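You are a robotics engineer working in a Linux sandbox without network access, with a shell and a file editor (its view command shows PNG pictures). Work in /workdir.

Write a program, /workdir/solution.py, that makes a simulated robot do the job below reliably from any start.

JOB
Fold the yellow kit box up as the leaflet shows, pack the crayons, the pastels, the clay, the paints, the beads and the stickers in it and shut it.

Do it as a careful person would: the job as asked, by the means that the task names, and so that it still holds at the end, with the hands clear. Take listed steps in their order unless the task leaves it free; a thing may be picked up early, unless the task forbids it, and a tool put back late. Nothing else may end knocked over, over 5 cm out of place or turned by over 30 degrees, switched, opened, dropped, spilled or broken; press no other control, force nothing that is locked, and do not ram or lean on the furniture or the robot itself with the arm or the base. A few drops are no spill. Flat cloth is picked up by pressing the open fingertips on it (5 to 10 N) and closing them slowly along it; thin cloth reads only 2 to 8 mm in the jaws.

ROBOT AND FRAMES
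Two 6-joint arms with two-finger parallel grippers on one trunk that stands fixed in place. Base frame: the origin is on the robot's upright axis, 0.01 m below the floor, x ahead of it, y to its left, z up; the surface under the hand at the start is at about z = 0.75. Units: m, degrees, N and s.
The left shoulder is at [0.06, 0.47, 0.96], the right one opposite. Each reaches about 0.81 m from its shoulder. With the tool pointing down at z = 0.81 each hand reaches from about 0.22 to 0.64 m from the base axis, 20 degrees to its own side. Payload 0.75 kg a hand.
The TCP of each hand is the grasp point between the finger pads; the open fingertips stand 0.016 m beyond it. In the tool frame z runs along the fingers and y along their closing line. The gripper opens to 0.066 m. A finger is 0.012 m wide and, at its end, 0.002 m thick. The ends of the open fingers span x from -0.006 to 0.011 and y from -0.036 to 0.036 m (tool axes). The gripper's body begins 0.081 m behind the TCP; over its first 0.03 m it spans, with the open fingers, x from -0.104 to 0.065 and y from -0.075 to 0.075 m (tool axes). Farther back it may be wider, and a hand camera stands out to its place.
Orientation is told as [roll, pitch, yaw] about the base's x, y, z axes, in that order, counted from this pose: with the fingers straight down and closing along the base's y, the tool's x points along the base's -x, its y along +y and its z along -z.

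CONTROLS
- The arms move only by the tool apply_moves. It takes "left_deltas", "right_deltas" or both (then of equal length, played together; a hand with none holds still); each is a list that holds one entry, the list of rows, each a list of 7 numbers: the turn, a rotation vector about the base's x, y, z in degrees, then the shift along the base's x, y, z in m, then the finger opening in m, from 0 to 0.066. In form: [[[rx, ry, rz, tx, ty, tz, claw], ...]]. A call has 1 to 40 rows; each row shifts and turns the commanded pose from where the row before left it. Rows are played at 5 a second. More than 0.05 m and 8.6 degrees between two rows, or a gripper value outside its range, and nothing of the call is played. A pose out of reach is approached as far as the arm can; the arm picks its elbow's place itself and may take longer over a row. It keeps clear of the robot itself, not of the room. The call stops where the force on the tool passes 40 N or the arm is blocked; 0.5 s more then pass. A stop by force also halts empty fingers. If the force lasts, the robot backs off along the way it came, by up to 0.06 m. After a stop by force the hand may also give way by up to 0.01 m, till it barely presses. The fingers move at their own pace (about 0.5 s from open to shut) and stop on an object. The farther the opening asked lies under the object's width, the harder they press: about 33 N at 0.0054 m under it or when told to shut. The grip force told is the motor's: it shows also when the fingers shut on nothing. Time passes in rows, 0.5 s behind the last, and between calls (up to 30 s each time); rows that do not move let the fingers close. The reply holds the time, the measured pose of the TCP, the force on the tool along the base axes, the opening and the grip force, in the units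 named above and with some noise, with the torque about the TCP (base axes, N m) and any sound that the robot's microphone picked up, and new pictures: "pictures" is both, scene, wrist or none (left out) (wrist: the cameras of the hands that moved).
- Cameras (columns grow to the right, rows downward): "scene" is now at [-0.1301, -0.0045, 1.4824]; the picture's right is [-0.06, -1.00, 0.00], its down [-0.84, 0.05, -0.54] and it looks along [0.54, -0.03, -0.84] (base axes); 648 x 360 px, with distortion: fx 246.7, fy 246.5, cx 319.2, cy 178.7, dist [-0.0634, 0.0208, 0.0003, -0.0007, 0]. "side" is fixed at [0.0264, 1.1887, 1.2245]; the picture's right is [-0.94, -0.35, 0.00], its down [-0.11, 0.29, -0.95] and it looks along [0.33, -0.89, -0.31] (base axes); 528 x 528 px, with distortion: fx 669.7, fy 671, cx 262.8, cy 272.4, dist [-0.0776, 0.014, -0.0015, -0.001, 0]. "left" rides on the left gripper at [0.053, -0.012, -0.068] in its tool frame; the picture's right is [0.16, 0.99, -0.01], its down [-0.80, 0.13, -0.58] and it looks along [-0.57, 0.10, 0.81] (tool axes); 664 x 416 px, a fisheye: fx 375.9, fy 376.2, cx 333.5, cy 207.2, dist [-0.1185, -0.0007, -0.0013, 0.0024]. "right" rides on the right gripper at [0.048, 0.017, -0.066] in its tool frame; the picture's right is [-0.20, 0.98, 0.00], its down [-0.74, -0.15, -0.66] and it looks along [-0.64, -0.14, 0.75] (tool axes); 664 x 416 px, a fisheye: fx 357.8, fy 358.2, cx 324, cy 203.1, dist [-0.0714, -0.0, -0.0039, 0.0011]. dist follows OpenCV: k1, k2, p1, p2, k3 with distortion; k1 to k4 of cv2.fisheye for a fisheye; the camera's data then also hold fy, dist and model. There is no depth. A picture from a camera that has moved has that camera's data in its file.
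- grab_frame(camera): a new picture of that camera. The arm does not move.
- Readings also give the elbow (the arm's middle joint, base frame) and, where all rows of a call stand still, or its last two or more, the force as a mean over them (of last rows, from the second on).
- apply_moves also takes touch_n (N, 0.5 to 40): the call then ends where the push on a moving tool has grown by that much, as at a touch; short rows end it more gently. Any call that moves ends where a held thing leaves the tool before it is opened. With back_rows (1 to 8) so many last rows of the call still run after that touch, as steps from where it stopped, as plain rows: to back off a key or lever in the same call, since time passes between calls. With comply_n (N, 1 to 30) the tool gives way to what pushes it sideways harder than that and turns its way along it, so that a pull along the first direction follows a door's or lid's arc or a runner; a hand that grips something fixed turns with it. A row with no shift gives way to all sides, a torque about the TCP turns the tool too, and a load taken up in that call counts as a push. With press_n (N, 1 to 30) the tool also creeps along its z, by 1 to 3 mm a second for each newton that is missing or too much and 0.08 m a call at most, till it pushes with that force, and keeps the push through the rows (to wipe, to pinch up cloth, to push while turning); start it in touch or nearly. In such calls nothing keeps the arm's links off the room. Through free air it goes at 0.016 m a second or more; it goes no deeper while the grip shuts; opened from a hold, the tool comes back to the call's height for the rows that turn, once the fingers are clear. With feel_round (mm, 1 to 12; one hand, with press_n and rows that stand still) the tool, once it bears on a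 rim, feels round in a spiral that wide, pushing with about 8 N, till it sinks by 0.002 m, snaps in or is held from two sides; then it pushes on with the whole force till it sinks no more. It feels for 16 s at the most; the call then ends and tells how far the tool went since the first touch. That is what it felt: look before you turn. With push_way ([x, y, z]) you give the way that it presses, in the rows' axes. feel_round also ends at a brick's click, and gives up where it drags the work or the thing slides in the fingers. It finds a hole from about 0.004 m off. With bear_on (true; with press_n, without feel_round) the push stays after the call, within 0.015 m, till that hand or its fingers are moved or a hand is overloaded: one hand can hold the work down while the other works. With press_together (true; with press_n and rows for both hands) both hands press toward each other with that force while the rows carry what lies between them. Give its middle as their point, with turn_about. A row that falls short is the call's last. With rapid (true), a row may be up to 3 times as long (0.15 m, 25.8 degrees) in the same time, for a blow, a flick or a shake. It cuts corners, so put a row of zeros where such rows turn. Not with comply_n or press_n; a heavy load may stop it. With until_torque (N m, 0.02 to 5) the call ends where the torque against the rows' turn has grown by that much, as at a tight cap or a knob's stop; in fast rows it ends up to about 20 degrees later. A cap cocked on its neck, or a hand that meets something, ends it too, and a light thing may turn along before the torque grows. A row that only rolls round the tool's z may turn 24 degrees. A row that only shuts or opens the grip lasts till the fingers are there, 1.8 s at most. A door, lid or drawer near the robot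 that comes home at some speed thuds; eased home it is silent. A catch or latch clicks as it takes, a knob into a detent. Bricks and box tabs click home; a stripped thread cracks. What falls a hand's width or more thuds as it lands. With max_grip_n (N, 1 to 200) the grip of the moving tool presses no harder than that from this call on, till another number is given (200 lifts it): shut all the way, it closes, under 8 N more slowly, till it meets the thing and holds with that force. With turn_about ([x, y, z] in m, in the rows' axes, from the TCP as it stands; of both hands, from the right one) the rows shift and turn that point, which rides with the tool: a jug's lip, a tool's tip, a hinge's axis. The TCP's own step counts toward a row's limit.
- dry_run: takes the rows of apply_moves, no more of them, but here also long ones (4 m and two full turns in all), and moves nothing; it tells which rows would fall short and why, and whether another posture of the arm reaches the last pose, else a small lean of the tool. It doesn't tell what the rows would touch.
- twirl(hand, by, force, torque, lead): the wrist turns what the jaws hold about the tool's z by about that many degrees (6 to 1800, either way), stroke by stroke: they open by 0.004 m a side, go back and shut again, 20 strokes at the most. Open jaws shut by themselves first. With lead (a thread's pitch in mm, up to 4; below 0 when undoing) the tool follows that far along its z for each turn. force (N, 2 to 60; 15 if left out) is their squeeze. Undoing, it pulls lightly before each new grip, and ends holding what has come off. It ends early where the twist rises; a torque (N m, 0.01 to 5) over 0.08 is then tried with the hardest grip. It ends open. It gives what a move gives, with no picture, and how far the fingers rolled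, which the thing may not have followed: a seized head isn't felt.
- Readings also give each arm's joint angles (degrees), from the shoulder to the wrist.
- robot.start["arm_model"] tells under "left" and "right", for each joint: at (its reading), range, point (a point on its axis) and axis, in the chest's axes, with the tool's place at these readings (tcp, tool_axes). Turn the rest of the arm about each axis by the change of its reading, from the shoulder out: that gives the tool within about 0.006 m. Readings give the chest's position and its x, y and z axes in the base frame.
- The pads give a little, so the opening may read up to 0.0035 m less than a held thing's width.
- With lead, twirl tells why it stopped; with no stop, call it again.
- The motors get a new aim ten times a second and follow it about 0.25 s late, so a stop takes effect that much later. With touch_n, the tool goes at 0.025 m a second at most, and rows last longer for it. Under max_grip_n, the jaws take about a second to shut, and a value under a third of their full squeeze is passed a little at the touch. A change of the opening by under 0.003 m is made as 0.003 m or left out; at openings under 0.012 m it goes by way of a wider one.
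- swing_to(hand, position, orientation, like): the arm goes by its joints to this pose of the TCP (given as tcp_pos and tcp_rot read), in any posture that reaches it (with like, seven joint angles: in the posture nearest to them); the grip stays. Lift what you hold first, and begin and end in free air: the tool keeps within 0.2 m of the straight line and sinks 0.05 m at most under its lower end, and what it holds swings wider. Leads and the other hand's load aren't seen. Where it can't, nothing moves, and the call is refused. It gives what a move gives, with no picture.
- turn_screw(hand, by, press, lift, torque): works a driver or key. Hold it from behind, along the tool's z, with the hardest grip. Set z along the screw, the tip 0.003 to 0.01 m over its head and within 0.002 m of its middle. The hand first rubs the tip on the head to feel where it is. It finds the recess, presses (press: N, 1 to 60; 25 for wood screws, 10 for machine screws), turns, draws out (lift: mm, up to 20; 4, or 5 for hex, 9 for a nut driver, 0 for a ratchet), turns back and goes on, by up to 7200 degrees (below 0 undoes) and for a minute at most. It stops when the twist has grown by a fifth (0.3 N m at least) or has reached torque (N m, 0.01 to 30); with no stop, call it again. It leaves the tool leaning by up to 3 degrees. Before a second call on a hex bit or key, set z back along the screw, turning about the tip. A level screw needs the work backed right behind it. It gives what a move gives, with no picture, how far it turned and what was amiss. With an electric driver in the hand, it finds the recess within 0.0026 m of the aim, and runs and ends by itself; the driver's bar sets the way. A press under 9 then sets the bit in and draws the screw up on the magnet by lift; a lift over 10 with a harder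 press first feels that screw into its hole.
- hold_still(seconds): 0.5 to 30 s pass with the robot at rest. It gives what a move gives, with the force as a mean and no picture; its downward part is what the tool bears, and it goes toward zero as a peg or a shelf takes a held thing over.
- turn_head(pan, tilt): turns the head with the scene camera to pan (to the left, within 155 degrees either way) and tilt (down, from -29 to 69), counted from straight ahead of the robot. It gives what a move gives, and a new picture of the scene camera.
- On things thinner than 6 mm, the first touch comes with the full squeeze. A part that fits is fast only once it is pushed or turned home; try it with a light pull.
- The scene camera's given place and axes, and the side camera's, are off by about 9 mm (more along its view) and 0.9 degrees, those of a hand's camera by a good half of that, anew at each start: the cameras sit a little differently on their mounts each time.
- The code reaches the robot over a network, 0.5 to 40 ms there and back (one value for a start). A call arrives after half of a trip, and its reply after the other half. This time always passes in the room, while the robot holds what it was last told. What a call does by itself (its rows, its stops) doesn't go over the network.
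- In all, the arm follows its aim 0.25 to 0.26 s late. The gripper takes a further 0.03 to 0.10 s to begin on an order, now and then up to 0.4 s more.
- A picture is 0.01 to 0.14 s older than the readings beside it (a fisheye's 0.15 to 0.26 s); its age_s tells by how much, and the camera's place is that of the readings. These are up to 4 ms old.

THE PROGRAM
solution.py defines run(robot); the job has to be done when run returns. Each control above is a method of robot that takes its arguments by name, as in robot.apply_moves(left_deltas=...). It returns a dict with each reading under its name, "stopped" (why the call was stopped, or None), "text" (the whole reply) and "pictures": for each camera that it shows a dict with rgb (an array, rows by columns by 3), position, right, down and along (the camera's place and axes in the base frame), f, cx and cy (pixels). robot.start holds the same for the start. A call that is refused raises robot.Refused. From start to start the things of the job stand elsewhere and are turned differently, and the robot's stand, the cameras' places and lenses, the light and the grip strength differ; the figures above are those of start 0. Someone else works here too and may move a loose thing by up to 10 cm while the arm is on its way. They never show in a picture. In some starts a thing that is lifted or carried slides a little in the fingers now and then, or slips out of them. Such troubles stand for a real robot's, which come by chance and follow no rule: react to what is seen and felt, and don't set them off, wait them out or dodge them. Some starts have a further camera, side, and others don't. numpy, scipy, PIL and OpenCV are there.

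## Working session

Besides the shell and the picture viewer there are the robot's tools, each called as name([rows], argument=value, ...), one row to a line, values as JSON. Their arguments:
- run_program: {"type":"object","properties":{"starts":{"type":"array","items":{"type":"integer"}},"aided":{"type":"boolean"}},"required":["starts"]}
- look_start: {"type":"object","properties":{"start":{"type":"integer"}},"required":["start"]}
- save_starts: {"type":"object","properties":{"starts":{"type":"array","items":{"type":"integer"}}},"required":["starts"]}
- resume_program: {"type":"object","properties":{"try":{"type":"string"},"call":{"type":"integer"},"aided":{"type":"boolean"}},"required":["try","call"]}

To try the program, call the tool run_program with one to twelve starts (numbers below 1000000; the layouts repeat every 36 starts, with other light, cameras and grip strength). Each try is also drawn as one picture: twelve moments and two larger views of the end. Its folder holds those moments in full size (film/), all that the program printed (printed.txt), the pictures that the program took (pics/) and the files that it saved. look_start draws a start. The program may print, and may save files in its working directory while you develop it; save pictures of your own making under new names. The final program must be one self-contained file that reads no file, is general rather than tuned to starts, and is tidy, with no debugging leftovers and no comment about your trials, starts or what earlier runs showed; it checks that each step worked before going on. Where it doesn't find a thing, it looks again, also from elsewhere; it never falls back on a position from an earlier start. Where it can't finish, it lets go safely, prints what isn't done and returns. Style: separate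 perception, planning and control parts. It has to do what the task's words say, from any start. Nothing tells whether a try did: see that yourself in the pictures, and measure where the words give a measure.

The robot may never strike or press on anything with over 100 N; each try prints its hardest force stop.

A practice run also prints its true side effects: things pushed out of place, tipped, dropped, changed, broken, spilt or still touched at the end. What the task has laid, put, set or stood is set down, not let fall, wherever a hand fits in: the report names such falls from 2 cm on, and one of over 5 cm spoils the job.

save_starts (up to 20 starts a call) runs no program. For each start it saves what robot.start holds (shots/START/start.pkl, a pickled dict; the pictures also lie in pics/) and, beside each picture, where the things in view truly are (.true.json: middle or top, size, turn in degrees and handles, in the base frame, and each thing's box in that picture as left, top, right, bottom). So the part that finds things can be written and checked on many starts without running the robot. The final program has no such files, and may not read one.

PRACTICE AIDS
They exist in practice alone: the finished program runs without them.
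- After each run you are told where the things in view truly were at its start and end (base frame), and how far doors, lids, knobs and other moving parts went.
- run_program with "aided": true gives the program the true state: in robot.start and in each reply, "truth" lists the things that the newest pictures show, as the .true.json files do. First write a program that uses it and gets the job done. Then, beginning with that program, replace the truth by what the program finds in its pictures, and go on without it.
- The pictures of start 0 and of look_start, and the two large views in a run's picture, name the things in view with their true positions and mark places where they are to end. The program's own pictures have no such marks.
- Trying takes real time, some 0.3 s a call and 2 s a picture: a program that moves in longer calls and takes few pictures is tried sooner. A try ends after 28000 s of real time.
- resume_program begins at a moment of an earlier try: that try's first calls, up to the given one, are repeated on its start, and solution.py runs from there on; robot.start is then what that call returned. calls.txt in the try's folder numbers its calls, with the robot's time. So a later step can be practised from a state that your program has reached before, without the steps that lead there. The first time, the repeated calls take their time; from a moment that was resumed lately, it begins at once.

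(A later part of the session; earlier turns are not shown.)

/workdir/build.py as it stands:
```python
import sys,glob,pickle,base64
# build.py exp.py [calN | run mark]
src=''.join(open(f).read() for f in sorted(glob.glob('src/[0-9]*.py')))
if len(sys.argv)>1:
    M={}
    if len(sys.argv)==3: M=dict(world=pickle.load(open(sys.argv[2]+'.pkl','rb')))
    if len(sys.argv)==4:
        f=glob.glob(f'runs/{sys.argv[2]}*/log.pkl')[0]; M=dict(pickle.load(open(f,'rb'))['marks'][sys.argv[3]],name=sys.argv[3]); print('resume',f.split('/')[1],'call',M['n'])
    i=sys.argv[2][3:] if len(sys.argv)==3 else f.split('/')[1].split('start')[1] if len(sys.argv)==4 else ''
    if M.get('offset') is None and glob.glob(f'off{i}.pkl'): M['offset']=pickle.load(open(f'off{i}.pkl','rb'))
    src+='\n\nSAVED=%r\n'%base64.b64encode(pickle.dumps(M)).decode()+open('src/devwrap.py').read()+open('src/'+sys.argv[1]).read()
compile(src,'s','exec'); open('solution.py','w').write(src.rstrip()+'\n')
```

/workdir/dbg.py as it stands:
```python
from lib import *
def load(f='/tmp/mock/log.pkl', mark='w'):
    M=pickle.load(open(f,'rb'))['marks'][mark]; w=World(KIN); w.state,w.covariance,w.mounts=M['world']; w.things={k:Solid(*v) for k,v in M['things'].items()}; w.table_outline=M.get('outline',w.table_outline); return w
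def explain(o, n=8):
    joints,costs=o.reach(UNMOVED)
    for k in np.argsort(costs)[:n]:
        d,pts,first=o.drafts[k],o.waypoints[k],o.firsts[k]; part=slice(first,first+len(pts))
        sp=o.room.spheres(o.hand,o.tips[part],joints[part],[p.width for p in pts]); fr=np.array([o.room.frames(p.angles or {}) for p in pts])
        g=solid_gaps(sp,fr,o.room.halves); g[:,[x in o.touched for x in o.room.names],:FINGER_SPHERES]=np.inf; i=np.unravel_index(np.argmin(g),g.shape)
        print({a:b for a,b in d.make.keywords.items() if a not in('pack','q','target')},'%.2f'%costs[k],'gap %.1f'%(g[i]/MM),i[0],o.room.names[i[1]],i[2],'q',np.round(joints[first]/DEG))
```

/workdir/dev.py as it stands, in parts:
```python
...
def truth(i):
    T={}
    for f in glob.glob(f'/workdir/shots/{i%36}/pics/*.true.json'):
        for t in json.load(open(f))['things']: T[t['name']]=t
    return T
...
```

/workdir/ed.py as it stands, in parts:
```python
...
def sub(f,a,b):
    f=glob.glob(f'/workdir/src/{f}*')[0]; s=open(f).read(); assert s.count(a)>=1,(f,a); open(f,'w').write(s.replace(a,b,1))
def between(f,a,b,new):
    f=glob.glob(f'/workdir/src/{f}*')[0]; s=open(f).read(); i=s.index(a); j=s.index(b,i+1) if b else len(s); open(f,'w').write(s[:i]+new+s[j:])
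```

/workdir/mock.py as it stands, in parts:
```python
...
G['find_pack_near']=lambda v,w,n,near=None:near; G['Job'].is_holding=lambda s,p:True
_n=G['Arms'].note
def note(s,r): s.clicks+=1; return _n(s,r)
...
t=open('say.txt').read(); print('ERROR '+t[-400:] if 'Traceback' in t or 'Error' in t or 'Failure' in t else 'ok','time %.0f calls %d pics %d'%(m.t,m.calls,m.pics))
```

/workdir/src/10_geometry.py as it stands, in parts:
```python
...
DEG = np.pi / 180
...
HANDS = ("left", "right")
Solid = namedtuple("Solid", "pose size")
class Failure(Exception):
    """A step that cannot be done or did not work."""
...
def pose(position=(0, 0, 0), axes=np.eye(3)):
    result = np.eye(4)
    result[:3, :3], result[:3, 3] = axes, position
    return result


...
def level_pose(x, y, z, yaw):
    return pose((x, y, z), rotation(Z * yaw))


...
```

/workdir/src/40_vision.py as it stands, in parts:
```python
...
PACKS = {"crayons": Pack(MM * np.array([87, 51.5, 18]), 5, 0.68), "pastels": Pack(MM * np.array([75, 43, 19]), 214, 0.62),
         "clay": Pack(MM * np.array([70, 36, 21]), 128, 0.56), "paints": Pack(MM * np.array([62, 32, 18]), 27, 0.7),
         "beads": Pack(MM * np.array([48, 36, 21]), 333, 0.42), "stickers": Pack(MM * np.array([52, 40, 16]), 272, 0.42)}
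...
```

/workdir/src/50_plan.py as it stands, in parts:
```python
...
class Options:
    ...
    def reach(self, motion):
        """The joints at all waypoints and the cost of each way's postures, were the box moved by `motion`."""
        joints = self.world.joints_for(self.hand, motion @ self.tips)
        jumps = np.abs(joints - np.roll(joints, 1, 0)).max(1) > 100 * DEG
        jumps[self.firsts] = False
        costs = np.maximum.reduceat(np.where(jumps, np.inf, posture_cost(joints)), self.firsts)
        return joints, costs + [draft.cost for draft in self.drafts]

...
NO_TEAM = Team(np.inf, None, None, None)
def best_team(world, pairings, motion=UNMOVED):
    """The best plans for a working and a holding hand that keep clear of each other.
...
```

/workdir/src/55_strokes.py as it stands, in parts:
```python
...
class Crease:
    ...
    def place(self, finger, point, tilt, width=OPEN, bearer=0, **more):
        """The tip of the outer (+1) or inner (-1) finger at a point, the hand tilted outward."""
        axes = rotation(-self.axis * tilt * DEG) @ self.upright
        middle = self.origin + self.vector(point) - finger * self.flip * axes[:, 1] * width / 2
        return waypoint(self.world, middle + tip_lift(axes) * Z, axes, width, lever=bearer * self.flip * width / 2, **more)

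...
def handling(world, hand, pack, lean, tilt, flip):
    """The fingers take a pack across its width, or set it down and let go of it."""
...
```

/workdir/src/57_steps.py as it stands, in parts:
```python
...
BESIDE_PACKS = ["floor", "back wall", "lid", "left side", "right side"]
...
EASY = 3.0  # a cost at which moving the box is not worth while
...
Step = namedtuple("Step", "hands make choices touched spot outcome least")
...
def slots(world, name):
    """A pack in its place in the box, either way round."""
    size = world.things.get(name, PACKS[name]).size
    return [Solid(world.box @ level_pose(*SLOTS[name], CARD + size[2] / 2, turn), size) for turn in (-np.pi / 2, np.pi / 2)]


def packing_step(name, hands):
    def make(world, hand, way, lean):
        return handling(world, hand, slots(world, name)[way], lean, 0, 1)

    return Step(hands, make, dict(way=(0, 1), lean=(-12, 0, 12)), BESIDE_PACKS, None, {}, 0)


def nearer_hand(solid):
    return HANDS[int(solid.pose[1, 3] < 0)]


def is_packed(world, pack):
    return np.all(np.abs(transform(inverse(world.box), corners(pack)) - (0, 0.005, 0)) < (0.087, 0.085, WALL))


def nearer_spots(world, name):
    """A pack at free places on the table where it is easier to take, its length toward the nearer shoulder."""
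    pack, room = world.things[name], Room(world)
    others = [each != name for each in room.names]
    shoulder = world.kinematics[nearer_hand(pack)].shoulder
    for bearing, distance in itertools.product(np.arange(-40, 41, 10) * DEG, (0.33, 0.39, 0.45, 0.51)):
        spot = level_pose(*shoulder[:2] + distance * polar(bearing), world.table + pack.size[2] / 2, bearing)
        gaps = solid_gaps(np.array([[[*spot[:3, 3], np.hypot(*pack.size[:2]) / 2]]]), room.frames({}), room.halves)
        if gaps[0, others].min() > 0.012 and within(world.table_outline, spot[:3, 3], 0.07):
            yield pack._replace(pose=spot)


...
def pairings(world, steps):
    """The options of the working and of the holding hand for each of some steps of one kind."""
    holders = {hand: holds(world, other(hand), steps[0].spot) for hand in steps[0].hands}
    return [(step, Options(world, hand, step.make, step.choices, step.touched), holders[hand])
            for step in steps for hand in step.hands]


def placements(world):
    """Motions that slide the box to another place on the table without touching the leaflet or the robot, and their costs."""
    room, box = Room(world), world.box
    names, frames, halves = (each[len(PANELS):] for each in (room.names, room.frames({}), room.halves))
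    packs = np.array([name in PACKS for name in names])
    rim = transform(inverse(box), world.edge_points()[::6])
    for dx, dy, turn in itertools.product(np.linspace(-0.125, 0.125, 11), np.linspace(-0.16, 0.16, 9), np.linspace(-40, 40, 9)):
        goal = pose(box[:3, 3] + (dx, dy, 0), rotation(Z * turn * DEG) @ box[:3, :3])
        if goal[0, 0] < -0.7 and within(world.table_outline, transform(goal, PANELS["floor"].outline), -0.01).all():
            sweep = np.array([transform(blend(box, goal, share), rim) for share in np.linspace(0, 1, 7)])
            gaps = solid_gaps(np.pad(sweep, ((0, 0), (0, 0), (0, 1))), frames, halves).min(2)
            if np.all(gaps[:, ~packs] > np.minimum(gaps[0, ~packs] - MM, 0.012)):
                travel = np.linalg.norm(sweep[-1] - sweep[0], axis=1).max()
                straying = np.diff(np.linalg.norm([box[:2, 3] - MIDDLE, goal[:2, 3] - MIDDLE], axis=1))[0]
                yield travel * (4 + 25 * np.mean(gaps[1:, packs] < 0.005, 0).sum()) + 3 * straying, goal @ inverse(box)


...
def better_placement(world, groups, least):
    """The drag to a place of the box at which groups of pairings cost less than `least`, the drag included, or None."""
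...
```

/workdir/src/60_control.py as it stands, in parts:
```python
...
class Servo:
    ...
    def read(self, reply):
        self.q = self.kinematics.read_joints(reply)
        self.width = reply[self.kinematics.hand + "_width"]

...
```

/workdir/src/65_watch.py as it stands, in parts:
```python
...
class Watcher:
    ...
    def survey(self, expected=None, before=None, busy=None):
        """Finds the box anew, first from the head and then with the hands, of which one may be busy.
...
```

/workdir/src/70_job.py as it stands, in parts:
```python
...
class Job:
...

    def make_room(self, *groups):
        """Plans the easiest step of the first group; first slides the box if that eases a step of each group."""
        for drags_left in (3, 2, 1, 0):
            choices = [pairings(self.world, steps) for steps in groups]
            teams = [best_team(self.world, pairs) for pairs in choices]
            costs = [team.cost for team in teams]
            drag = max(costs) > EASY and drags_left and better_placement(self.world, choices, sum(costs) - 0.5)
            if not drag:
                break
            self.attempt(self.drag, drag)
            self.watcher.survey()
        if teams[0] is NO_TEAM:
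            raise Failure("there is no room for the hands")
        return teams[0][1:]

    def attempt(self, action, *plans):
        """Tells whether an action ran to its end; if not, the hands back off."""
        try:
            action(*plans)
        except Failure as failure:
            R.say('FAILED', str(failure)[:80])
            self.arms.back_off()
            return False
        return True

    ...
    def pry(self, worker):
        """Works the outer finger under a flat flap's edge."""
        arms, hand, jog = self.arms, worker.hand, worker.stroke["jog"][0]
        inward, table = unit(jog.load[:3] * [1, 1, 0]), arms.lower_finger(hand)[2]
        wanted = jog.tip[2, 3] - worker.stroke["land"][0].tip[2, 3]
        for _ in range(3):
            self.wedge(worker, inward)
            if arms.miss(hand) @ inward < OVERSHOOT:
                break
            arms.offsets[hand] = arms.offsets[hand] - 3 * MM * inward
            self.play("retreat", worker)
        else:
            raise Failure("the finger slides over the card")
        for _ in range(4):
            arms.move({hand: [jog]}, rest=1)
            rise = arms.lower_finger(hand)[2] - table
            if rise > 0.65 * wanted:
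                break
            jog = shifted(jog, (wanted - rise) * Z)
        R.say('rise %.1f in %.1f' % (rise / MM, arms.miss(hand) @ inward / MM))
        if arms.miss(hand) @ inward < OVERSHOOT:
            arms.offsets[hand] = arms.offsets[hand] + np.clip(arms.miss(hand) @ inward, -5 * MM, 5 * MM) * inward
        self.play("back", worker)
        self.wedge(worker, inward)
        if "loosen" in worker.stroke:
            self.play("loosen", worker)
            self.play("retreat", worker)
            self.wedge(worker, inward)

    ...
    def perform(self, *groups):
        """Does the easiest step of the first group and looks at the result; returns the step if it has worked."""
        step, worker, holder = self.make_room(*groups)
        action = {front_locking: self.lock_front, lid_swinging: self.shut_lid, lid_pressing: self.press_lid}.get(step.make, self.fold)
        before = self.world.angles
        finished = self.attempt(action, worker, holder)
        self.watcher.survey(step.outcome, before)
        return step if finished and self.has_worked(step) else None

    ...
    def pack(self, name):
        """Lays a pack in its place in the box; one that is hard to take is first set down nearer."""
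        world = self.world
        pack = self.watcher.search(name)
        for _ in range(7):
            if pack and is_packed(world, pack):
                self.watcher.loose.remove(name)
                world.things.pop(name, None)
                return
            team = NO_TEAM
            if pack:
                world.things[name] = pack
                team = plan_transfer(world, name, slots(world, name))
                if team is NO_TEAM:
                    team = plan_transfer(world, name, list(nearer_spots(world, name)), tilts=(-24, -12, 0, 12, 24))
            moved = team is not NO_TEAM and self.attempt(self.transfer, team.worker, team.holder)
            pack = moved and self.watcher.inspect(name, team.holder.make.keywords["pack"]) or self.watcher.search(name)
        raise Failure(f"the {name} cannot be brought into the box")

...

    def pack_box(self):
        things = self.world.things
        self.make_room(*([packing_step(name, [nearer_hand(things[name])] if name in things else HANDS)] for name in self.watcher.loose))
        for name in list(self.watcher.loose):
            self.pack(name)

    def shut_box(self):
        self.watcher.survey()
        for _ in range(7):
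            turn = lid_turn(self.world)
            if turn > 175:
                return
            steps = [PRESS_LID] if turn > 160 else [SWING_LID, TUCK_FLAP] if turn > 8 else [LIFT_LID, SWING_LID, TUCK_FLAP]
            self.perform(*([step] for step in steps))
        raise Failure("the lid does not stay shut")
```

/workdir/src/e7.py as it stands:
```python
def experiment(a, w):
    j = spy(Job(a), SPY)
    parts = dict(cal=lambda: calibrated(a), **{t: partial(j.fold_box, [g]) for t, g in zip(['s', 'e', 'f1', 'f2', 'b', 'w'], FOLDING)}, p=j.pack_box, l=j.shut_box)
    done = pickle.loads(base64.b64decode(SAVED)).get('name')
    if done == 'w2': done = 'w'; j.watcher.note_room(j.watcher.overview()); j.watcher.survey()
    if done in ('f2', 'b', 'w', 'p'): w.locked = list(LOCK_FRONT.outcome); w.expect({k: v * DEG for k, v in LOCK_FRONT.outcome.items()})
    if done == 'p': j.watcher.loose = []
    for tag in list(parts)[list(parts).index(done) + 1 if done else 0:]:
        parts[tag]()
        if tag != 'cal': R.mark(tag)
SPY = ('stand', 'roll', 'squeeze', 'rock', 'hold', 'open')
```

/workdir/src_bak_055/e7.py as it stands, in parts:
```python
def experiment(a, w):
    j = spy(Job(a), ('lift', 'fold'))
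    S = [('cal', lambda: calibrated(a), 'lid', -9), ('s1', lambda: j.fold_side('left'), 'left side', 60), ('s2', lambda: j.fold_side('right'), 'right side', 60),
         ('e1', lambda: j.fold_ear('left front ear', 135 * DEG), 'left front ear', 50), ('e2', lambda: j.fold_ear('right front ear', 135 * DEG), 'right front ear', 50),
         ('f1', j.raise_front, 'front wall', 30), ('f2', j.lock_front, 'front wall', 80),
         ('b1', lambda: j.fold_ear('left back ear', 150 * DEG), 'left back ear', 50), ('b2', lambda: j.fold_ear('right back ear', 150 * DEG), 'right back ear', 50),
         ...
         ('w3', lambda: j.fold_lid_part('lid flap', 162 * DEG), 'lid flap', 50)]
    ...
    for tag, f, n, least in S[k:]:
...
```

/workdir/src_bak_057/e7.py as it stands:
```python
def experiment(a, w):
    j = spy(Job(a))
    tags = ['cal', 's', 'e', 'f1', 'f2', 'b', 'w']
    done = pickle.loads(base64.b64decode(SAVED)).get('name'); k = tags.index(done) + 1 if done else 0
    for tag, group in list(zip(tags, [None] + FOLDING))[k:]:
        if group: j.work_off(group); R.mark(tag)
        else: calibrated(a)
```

```bash
cd /workdir && cat > d1.py <<'E'
from dbg import *
w=load()
print({n:(p.pose[:2,3].round(3),p.size.round(3)) for n,p in w.things.items()})
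print({t['name']:np.round(t['centre'],3) for t in truth(5).values() if 'centre' in t})
P=list(placements(w)); print(len(P))
G=np.array([(m@w.box)[:2,3] for c,m in P]); print(G.min(0),G.max(0))
for n in PACKS:
  for hand in HANDS:
    pairs=pairings(w,[packing_step(n,[hand])])
    ok=[g for (c,m),g in zip(P,G) if pairs[0][1].reach(m)[1].min()<9]
    print(n,hand,len(ok), np.max(ok,0) if ok else '')
E
python3 d1.py; grep -n "plan drag" /tmp/mock/say.txt; cat src/47_things.py
```

```text
{'leaflet': (array([ 0.751, -0.043]), array([0.004, 0.42 , 0.3  ])), 'crayons': (array([ 0.482, -0.398]), array([0.087, 0.051, 0.018])), 'clay': (array([0.479, 0.363]), array([0.071, 0.036, 0.021])), 'paints': (array([0.311, 0.417]), array([0.052, 0.027, 0.015])), 'beads': (array([ 0.632, -0.392]), array([0.043, 0.032, 0.019])), 'stickers': (array([ 0.409, -0.358]), array([0.052, 0.04 , 0.016]))}
{'yellow kit box': array([0.435, 0.031, 0.738]), 'crayons': array([ 0.486, -0.4  ,  0.747]), 'pastels': array([0.714, 0.314, 0.747]), 'clay': array([0.488, 0.359, 0.748]), 'paints': array([0.321, 0.414, 0.746]), 'beads': array([ 0.636, -0.395,  0.747]), 'stickers': array([ 0.411, -0.358,  0.745]), 'yellow kit box front wall': array([0.397, 0.141, 0.738]), 'yellow kit box wall top': array([0.388, 0.168, 0.738]), 'yellow kit box inner wall': array([0.379, 0.194, 0.738]), 'yellow kit box right front ear': array([0.282, 0.102, 0.738]), 'yellow kit box left front ear': array([0.512, 0.181, 0.738]), 'yellow kit box right back ear': array([ 0.358, -0.119,  0.738]), 'yellow kit box right side': array([ 0.32 , -0.009,  0.738]), 'yellow kit box left side': array([0.551, 0.07 , 0.738])}
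412
[0.353 0.032] [0.553 0.352]
crayons left 360 [0.553 0.352]
crayons right 0 
pastels left 409 [0.553 0.352]
pastels right 78 [0.528 0.152]
clay left 403 [0.553 0.352]
clay right 4 [0.378 0.032]
paints left 412 [0.553 0.352]
paints right 16 [0.428 0.072]
beads left 312 [0.553 0.352]
beads right 32 [0.528 0.112]
stickers left 369 [0.553 0.352]
stickers right 57 [0.528 0.112]
56:[204] plan dragging l 0.04 ['right side', -0.05, 0, -1]
83:[301] plan dragging l 0.05 ['right side', 0.05, 0, -1]
# ======================================================================================
# Perception: the packs and the leaflet
# ======================================================================================
LOOKALIKES = {"paints": ["card"], "crayons": ["paints"], "beads": ["crayons"]}
LEAFLET_SIZE, LEAFLET_LEAN = np.array([0.004, 0.42, 0.3]), 30 * DEG


def rectangle(length, width, yaw):
    """A turned rectangle as a mask of plan cells."""
    x, y, _ = np.moveaxis(CELL * np.mgrid[-20:21, -20:21, :1].transpose(1, 2, 3, 0)[:, :, 0] @ rotation(Z * yaw), -1, 0)
    return ((np.abs(x) < length / 2) & (np.abs(y) < width / 2)).astype(np.float32)


def average(plan, mask):
    return cv2.filter2D(plan, -1, mask / mask.sum(), borderType=cv2.BORDER_CONSTANT)


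def find_pack(view, eye, name, ground, allowed, on_card=False):
    """A pack that lies at the height `ground` within the allowed pixels, as a solid, or None."""
    size = PACKS[name].size
    pixels = plan_pixels(view, eye, ground + size[2] / 2)
    own = sample((view.mask(name) + 0.7 * view.mask(*LOOKALIKES.get(name, ())) * (not on_card)) * allowed, pixels)
    bare = sample(view.mask("table"), pixels) + on_card
    best = (-np.inf,)
    for yaw in np.arange(0, 180, 15) * DEG:
        ring = rectangle(*size[:2] + 0.04, yaw) - rectangle(*size[:2] + 0.016, yaw)
        scores = (average(own, rectangle(*size[:2], yaw)) - average(own, ring)) * np.minimum(average(bare, ring) / 0.55, 1)
        best = max(best, (scores.max(), *PLAN[np.unravel_index(np.argmax(scores), scores.shape)], yaw))
    if best[0] < 0.4:
        return None
    return fit_pack(view, eye, name, ground, allowed, *best[1:])


def fit_pack(view, eye, name, ground, allowed, x, y, yaw):
    """Fits a pack's place and size to how far its patch of colour reaches in each direction."""
    def solid(values):
        size = PACKS[name].size * values[3]
        return Solid(level_pose(*values[:2], ground + size[2] / 2, values[2]), size)

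    start = np.array([x, y, yaw, 1])
    colour = view.chroma[view.silhouette(eye, corners(solid([x, y, yaw, 0.8])))]
    rivals = np.min([np.abs(view.chroma - view.tints[other]) for other in ("table", "card", "grey")], 0)
    patch = np.abs(view.chroma - np.median(colour.real) - 1j * np.median(colour.imag)) < np.minimum(rivals, 0.35)
    patch &= allowed & view.silhouette(eye, corners(solid(start)._replace(size=PACKS[name].size + (0.03, 0.03, 0))))
    patch = cv2.morphologyEx(patch.astype(np.uint8), cv2.MORPH_CLOSE, np.ones((5, 5)))
    _, parts, stats, _ = cv2.connectedComponentsWithStats(cv2.morphologyEx(patch, cv2.MORPH_OPEN, np.ones((3, 3))))
    if len(stats) < 2:
        return None
    large = 1 + np.flatnonzero(stats[1:, cv2.CC_STAT_AREA] > 0.1 * stats[1:, cv2.CC_STAT_AREA].max())
    directions = polar(np.arange(0, 360, 5) * DEG)
    reach = (np.argwhere(np.isin(parts, large))[:, ::-1] @ directions).max(0) + 0.5

    def misfit(values):
        return np.r_[(view.project(eye, corners(solid(values))) @ directions).max(0) - reach, 45 * (values[3] - 1)]

    fits = [least_squares(misfit, start + (0, 0, turn, 0), loss="soft_l1", x_scale=(MM, MM, DEG, 0.02))
            for turn in (0, np.pi / 2)]
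    best = min(fits, key=lambda fit: fit.cost).x
    return solid(best) if 0.75 < best[3] < 1.18 else None


def box_silhouette(view, world):
    return box_mask(view, world.eye(view), world.edge_points()) > 0


def find_packs(view, world, names):
    """Those of the named packs that the picture shows on the table."""
    eye, found, allowed = world.eye(view), {}, ~box_silhouette(view, world)
    for name in names:
        pack = find_pack(view, eye, name, world.table, allowed)
        if pack:
            found[name] = pack
            allowed &= ~view.silhouette(eye, corners(pack))
    return found


def find_pack_near(view, world, name, near=None):
    """A pack in a close picture, on the box or on the table, and if given not far from where it was."""
    eye, box = world.eye(view), box_silhouette(view, world)
    allowed = view.silhouette(eye, corners(near._replace(size=near.size + (0.24, 0.24, 0)))) if near else True
    shade = name == "paints" and box.any() and view.brightness < 0.7 * np.median(view.brightness[box])  # shaded card looks orange
    return (find_pack(view, eye, name, world.table, allowed & ~box)
            or find_pack(view, eye, name, world.table + CARD, allowed & box & np.logical_not(shade), on_card=True))


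def find_table(view, eye, table):
    """The outline of as much of the table's top as the picture shows."""
    plan = sample(view.mask("table"), plan_pixels(view, eye, table)) > 0.5
    _, parts, stats, _ = cv2.connectedComponentsWithStats(cv2.morphologyEx(plan.astype(np.uint8), cv2.MORPH_OPEN, np.ones((7, 7))))
    large = (parts > 0) & (stats[parts, cv2.CC_STAT_AREA] > 0.25 * stats[1:, cv2.CC_STAT_AREA].max())
    hull = cv2.convexHull(PLAN[large].astype(np.float32))[:, 0]
    return np.c_[hull, np.full(len(hull), table)]


def find_leaflet(view, eye, table):
    """The leaflet as a leaning slab, from where its white lower edge stands on the table, or None."""
    pixels = plan_pixels(view, eye, table)
    lit = np.median(view.brightness[view.mask("table") > 0])
    plan = sample(view.mask("grey") * (view.brightness > 0.8 * lit) - view.mask("table"), pixels)
    half = LEAFLET_SIZE[1] / 2
    along = np.linspace(0.01 - half, half - 0.01, 40)
    white = [(x, y, 0) for x in (0.005, 0.012) for y in along]
    bare = [(-x, y, 0) for x, y, _ in white] + [(x, side * (half + y), 0) for x in (0.005, 0.012)
                                                 for side in (1, -1) for y in np.arange(0.01, 0.07, 0.01)]
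    score, x, y, yaw = search_plan(plan, np.array(white + bare), np.repeat([1, -1], [len(white), len(bare)]), range(-60, 61))
    if score < 0.5:
        return None
    return Solid(level_pose(x, y, table, yaw) @ pose(axes=rotation(Y * LEAFLET_LEAN)) @ pose(LEAFLET_SIZE * Z / 2), LEAFLET_SIZE)
```

View /workdir/shots/5/pics/000_scene.png

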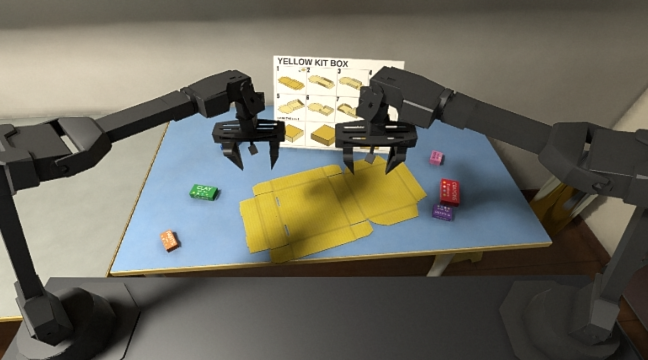

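```bash
cd /workdir && cat ed.py && cat > /tmp/p.py <<'E'
import sys; sys.path.insert(0,'/workdir')
from ed import *
between('70','    def make_room','    def attempt','''    def slide_box(self, *groups):
        """Slides the box if that eases a step of each group; tells whether it has."""
        choices = [pairings(self.world, steps) for steps in groups]
        costs = [best_team(self.world, pairs).cost for pairs in choices]
        drag = max(costs) > EASY and better_placement(self.world, choices, sum(costs) - 0.5)
        if drag:
            self.attempt(self.drag, drag)
            self.watcher.survey()
        return bool(drag)

''')
sub('70','''        step, worker, holder = self.make_room(*groups)
''','''        for _ in range(3):
            if not self.slide_box(*groups):
                break
        _, step, worker, holder = best_team(self.world, pairings(self.world, groups[0]))
        if not step:
            raise Failure("there is no room for the hands")
''')
sub('70','''                if team is NO_TEAM:
''','''                if team is NO_TEAM and not self.slide_box([packing_step(world, name)]):
''')
between('70','    def pack_box','    def shut_box','''    def pack_box(self):
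        """The packs on that side go first toward which the box stands."""
        world = self.world
        self.slide_box(*([packing_step(world, name)] for name in PACKS))
        for name in sorted(PACKS, key=lambda name: packing_step(world, name).hands != [nearer_hand(world.box)]):
            self.pack(name)

''')
between('57','def packing_step','def is_packed','''def nearer_hand(place):
    return HANDS[int(place[1, 3] < 0)]


def packing_step(world, name):
    def make(world, hand, way, lean):
        return handling(world, hand, slots(world, name)[way], lean, 0, 1)

    hands = [nearer_hand(world.things[name].pose)] if name in world.things else HANDS
    return Step(hands, make, dict(way=(0, 1), lean=(-24, -12, 0, 12, 24)), BESIDE_PACKS, None, {}, 0)


''')
sub('57','nearer_hand(pack)]','nearer_hand(pack.pose)]')
sub('57','np.linspace(-0.16, 0.16, 9)','np.linspace(-0.2, 0.2, 11)')
E
python3 /tmp/p.py && python3 build.py e7.py && time python3 mock.py 5; grep -v "hop\|wedge\|rise\|agree" /tmp/mock/say.txt | tail -50
```

```text
import glob
def sub(f,a,b):
    f=glob.glob(f'/workdir/src/{f}*')[0]; s=open(f).read(); assert s.count(a)>=1,(f,a); open(f,'w').write(s.replace(a,b,1))
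def between(f,a,b,new):
    f=glob.glob(f'/workdir/src/{f}*')[0]; s=open(f).read(); i=s.index(a); j=s.index(b,i+1) if b else len(s); open(f,'w').write(s[:i]+new+s[j:])
ERROR 7] pack beads True True
[424] agreeing [999]
[424] seen
[435] agreeing [999]
[435] seen
[446] agreeing [999]
[446] seen
[457] agreeing [999]
[457] seen
[468] agreeing [999]
[468] seen
[479] agreeing [999]
[479] seen
[490] agreeing [999]
[490] seen
[501] agreeing [999]
[501] seen
[505] Traceback run:2263 experiment:2322 pack_box:2190 pack:2176 Failure('the stickers cannot be brought into the box')
 time 828 calls 439 pics 66
[113] plan ear_foldi l 0.04 ['right front ear', 0, -75, -1] r 0.11 [0.0, 0.17, 15, 0, 0]
[131] seen rfe=78
[131] == mark e t 255.80000000000024
[131] plan front_rai l 0.07 [0, 0, 1, 30] r 0.56 [0.0, 0.02, 28, 25, 180]
[158] seen fw=46 wt=28 iw=26
[158] == mark f1 t 306.50000000000006
[158] plan front_loc l 0.21 [-10, 1] r 0.29 [0.0, 0.06, 15, 25, 180]
[167] stand l at [  3.8 -74.1  69.5] miss [ 3.8  3.4 -1.6] push [ 0.5 -1.5  0.1] F [0 0 0] w 66
[168] stand TRUE 
[169] roll l at [  1.  -78.9  25.4] miss [ 1.  -3.1 -9.5] push [-0.3  0.5  3.9] F [0 0 0] w 34
[170] roll TRUE 
[172] squeeze l at [ -0.8 -82.1  15. ] miss [-0.8  1.4  5.7] push [ 0.3 -0.4 -4. ] F [0 0 0] w 0
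[173] squeeze TRUE 
[174] rock l at [  0.8 -89.4   4.8] miss [ 0.8 -1.4 -5.6] push [-0.3  0.5  4. ] F [0 0 0] w 0
[175] rock TRUE 
[186] seen fw=90 wt=80 iw=100 ls=89 rs=89 lfe=90 rfe=90
[186] == mark f2 t 353.80000000000007
[186] plan ear_foldi r 0.73 ['right back ear', 30, 50, -1] l 0.17 [0.0, -0.01, 15, -25, 180]
[204] seen rbe=84
[204] plan dragging l 0.04 ['right side', -0.05, 0, -1]
[219] seen
[219] plan ear_foldi r 0.82 ['left back ear', 30, 50, -1] l 0.42 [0.0, -0.01, 28, -50, 180]
[237] seen lbe=84
[237] == mark b t 444.19999999999976
[237] plan flap_fold r 0.08 ['lid flap', -0.05, -10, -1, 20] l 0.58 [0.0, 0.17, 28, 25, 0]
[269] seen lf=53
[269] plan flap_fold r 0.11 ['left lid wing', 0.025, 10, 1, 20] l 0.58 [0.0, 0.17, 28, 25, 0]
[301] seen llw=97
[301] plan dragging l 0.05 ['right side', 0.05, 0, -1]
[316] seen
[316] plan flap_fold r 0.41 ['right lid wing', 0.025, 20, -1, 20] l 0.31 [0.0, 0.17, 15, -50, 180]
[348] seen rlw=97
[348] == mark w t 636.199999999999
[348] plan dragging l 0.06 ['right side', 0, 0, -1]
[363] seen
[368] pack crayons True True
[368] plan handling r 0.07 [-12, 0, -1]
[390] pack crayons True True
[395] pack beads True True
[395] plan handling r 0.88 [0, 0, 1]
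[417] pack beads True True
[424] seen
[435] seen
[446] seen
[457] seen
[468] seen
[479] seen
[490] seen
[501] seen
[505] Traceback run:2263 experiment:2322 pack_box:2190 pack:2176 Failure('the stickers cannot be brought into the box')
real	1m45.405s
user	1m43.260s
sys	0m0.878s
```

```bash
cd /workdir && python3 - <<'E'
s=open('mock.py').read()
s=s.replace("_n=G['Arms'].note","""G['find_packs']=lambda v,w,names:{n:Solid(level_pose(*t['centre'][:2],w.table+PACKS[n].size[2]/2,(t.get('turn',t.get('yaw'))+90*(t['size'][1]>t['size'][0]))*DEG),PACKS[n].size) for n,t in truth(i).items() if n in names}
_n=G['Arms'].note""")
open('mock.py','w').write(s)
from dev import truth
print(truth(5)['crayons'])
E
time python3 mock.py 5; grep -v "hop\|wedge\|rise\|agree" /tmp/mock/say.txt | tail -32
```

```text
{'name': 'crayons', 'centre': [0.486, -0.4, 0.747], 'size': [0.089, 0.053, 0.019], 'yaw': 165.0, 'tilt': 0, 'foot_top_z': [0.737, 0.756], 'box': [-13, 51, 24, 131]}
ok time 1065 calls 530 pics 70
[368] plan handling l 0.86 [36, 0, -1]
[390] pack pastels True True
[395] pack clay True True
[395] plan handling l 0.05 [0, 0, 1]
[417] pack clay True True
[422] pack paints True True
[422] plan handling l 0.59 [-12, 0, -1]
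[444] pack paints True True
[449] pack crayons True True
[449] plan handling r 0.47 [24, 0, -1]
[471] pack crayons True True
[476] pack beads True True
[476] plan handling r 0.22 [-12, 0, 1]
[498] pack beads True True
[503] pack stickers True True
[503] plan handling r 0.10 [0, 0, -1]
[525] pack stickers True True
[525] == mark p t 932.5999999999983
[530] seen
[530] plan dragging r 0.04 ['right side', 0.05, 0, 1]
[545] seen
[545] plan lid_lifti r 0.07 ['left lid wing', 0.025, 25, 1] l 0.52 [0.03, 30, 1]
[564] seen bw=16
[564] plan lid_swing r 0.43 [-0.02, -10, -1, 45] l 0.52 [0.03, 30, 1]
[579] seen bw=89 l=66
[587] hold l at [  9.6 -61.2  64.2] miss [ 9.6  8.1 -4.3] push [ 2.  -3.3  5.4] F [0 0 0] w 29
[588] hold TRUE 
[590] open l at [  0.7 -84.4  70.9] miss [ 0.7 -1.2 -7.5] push [-0.4  0.6  3.2] F [0 0 0] w 50
[591] open TRUE 
[592] pressed -12.6
[600] seen l=93 bw=88
[600] == mark l t 1064.8999999999983
real	1m5.726s
user	1m4.718s
sys	0m0.192s
```

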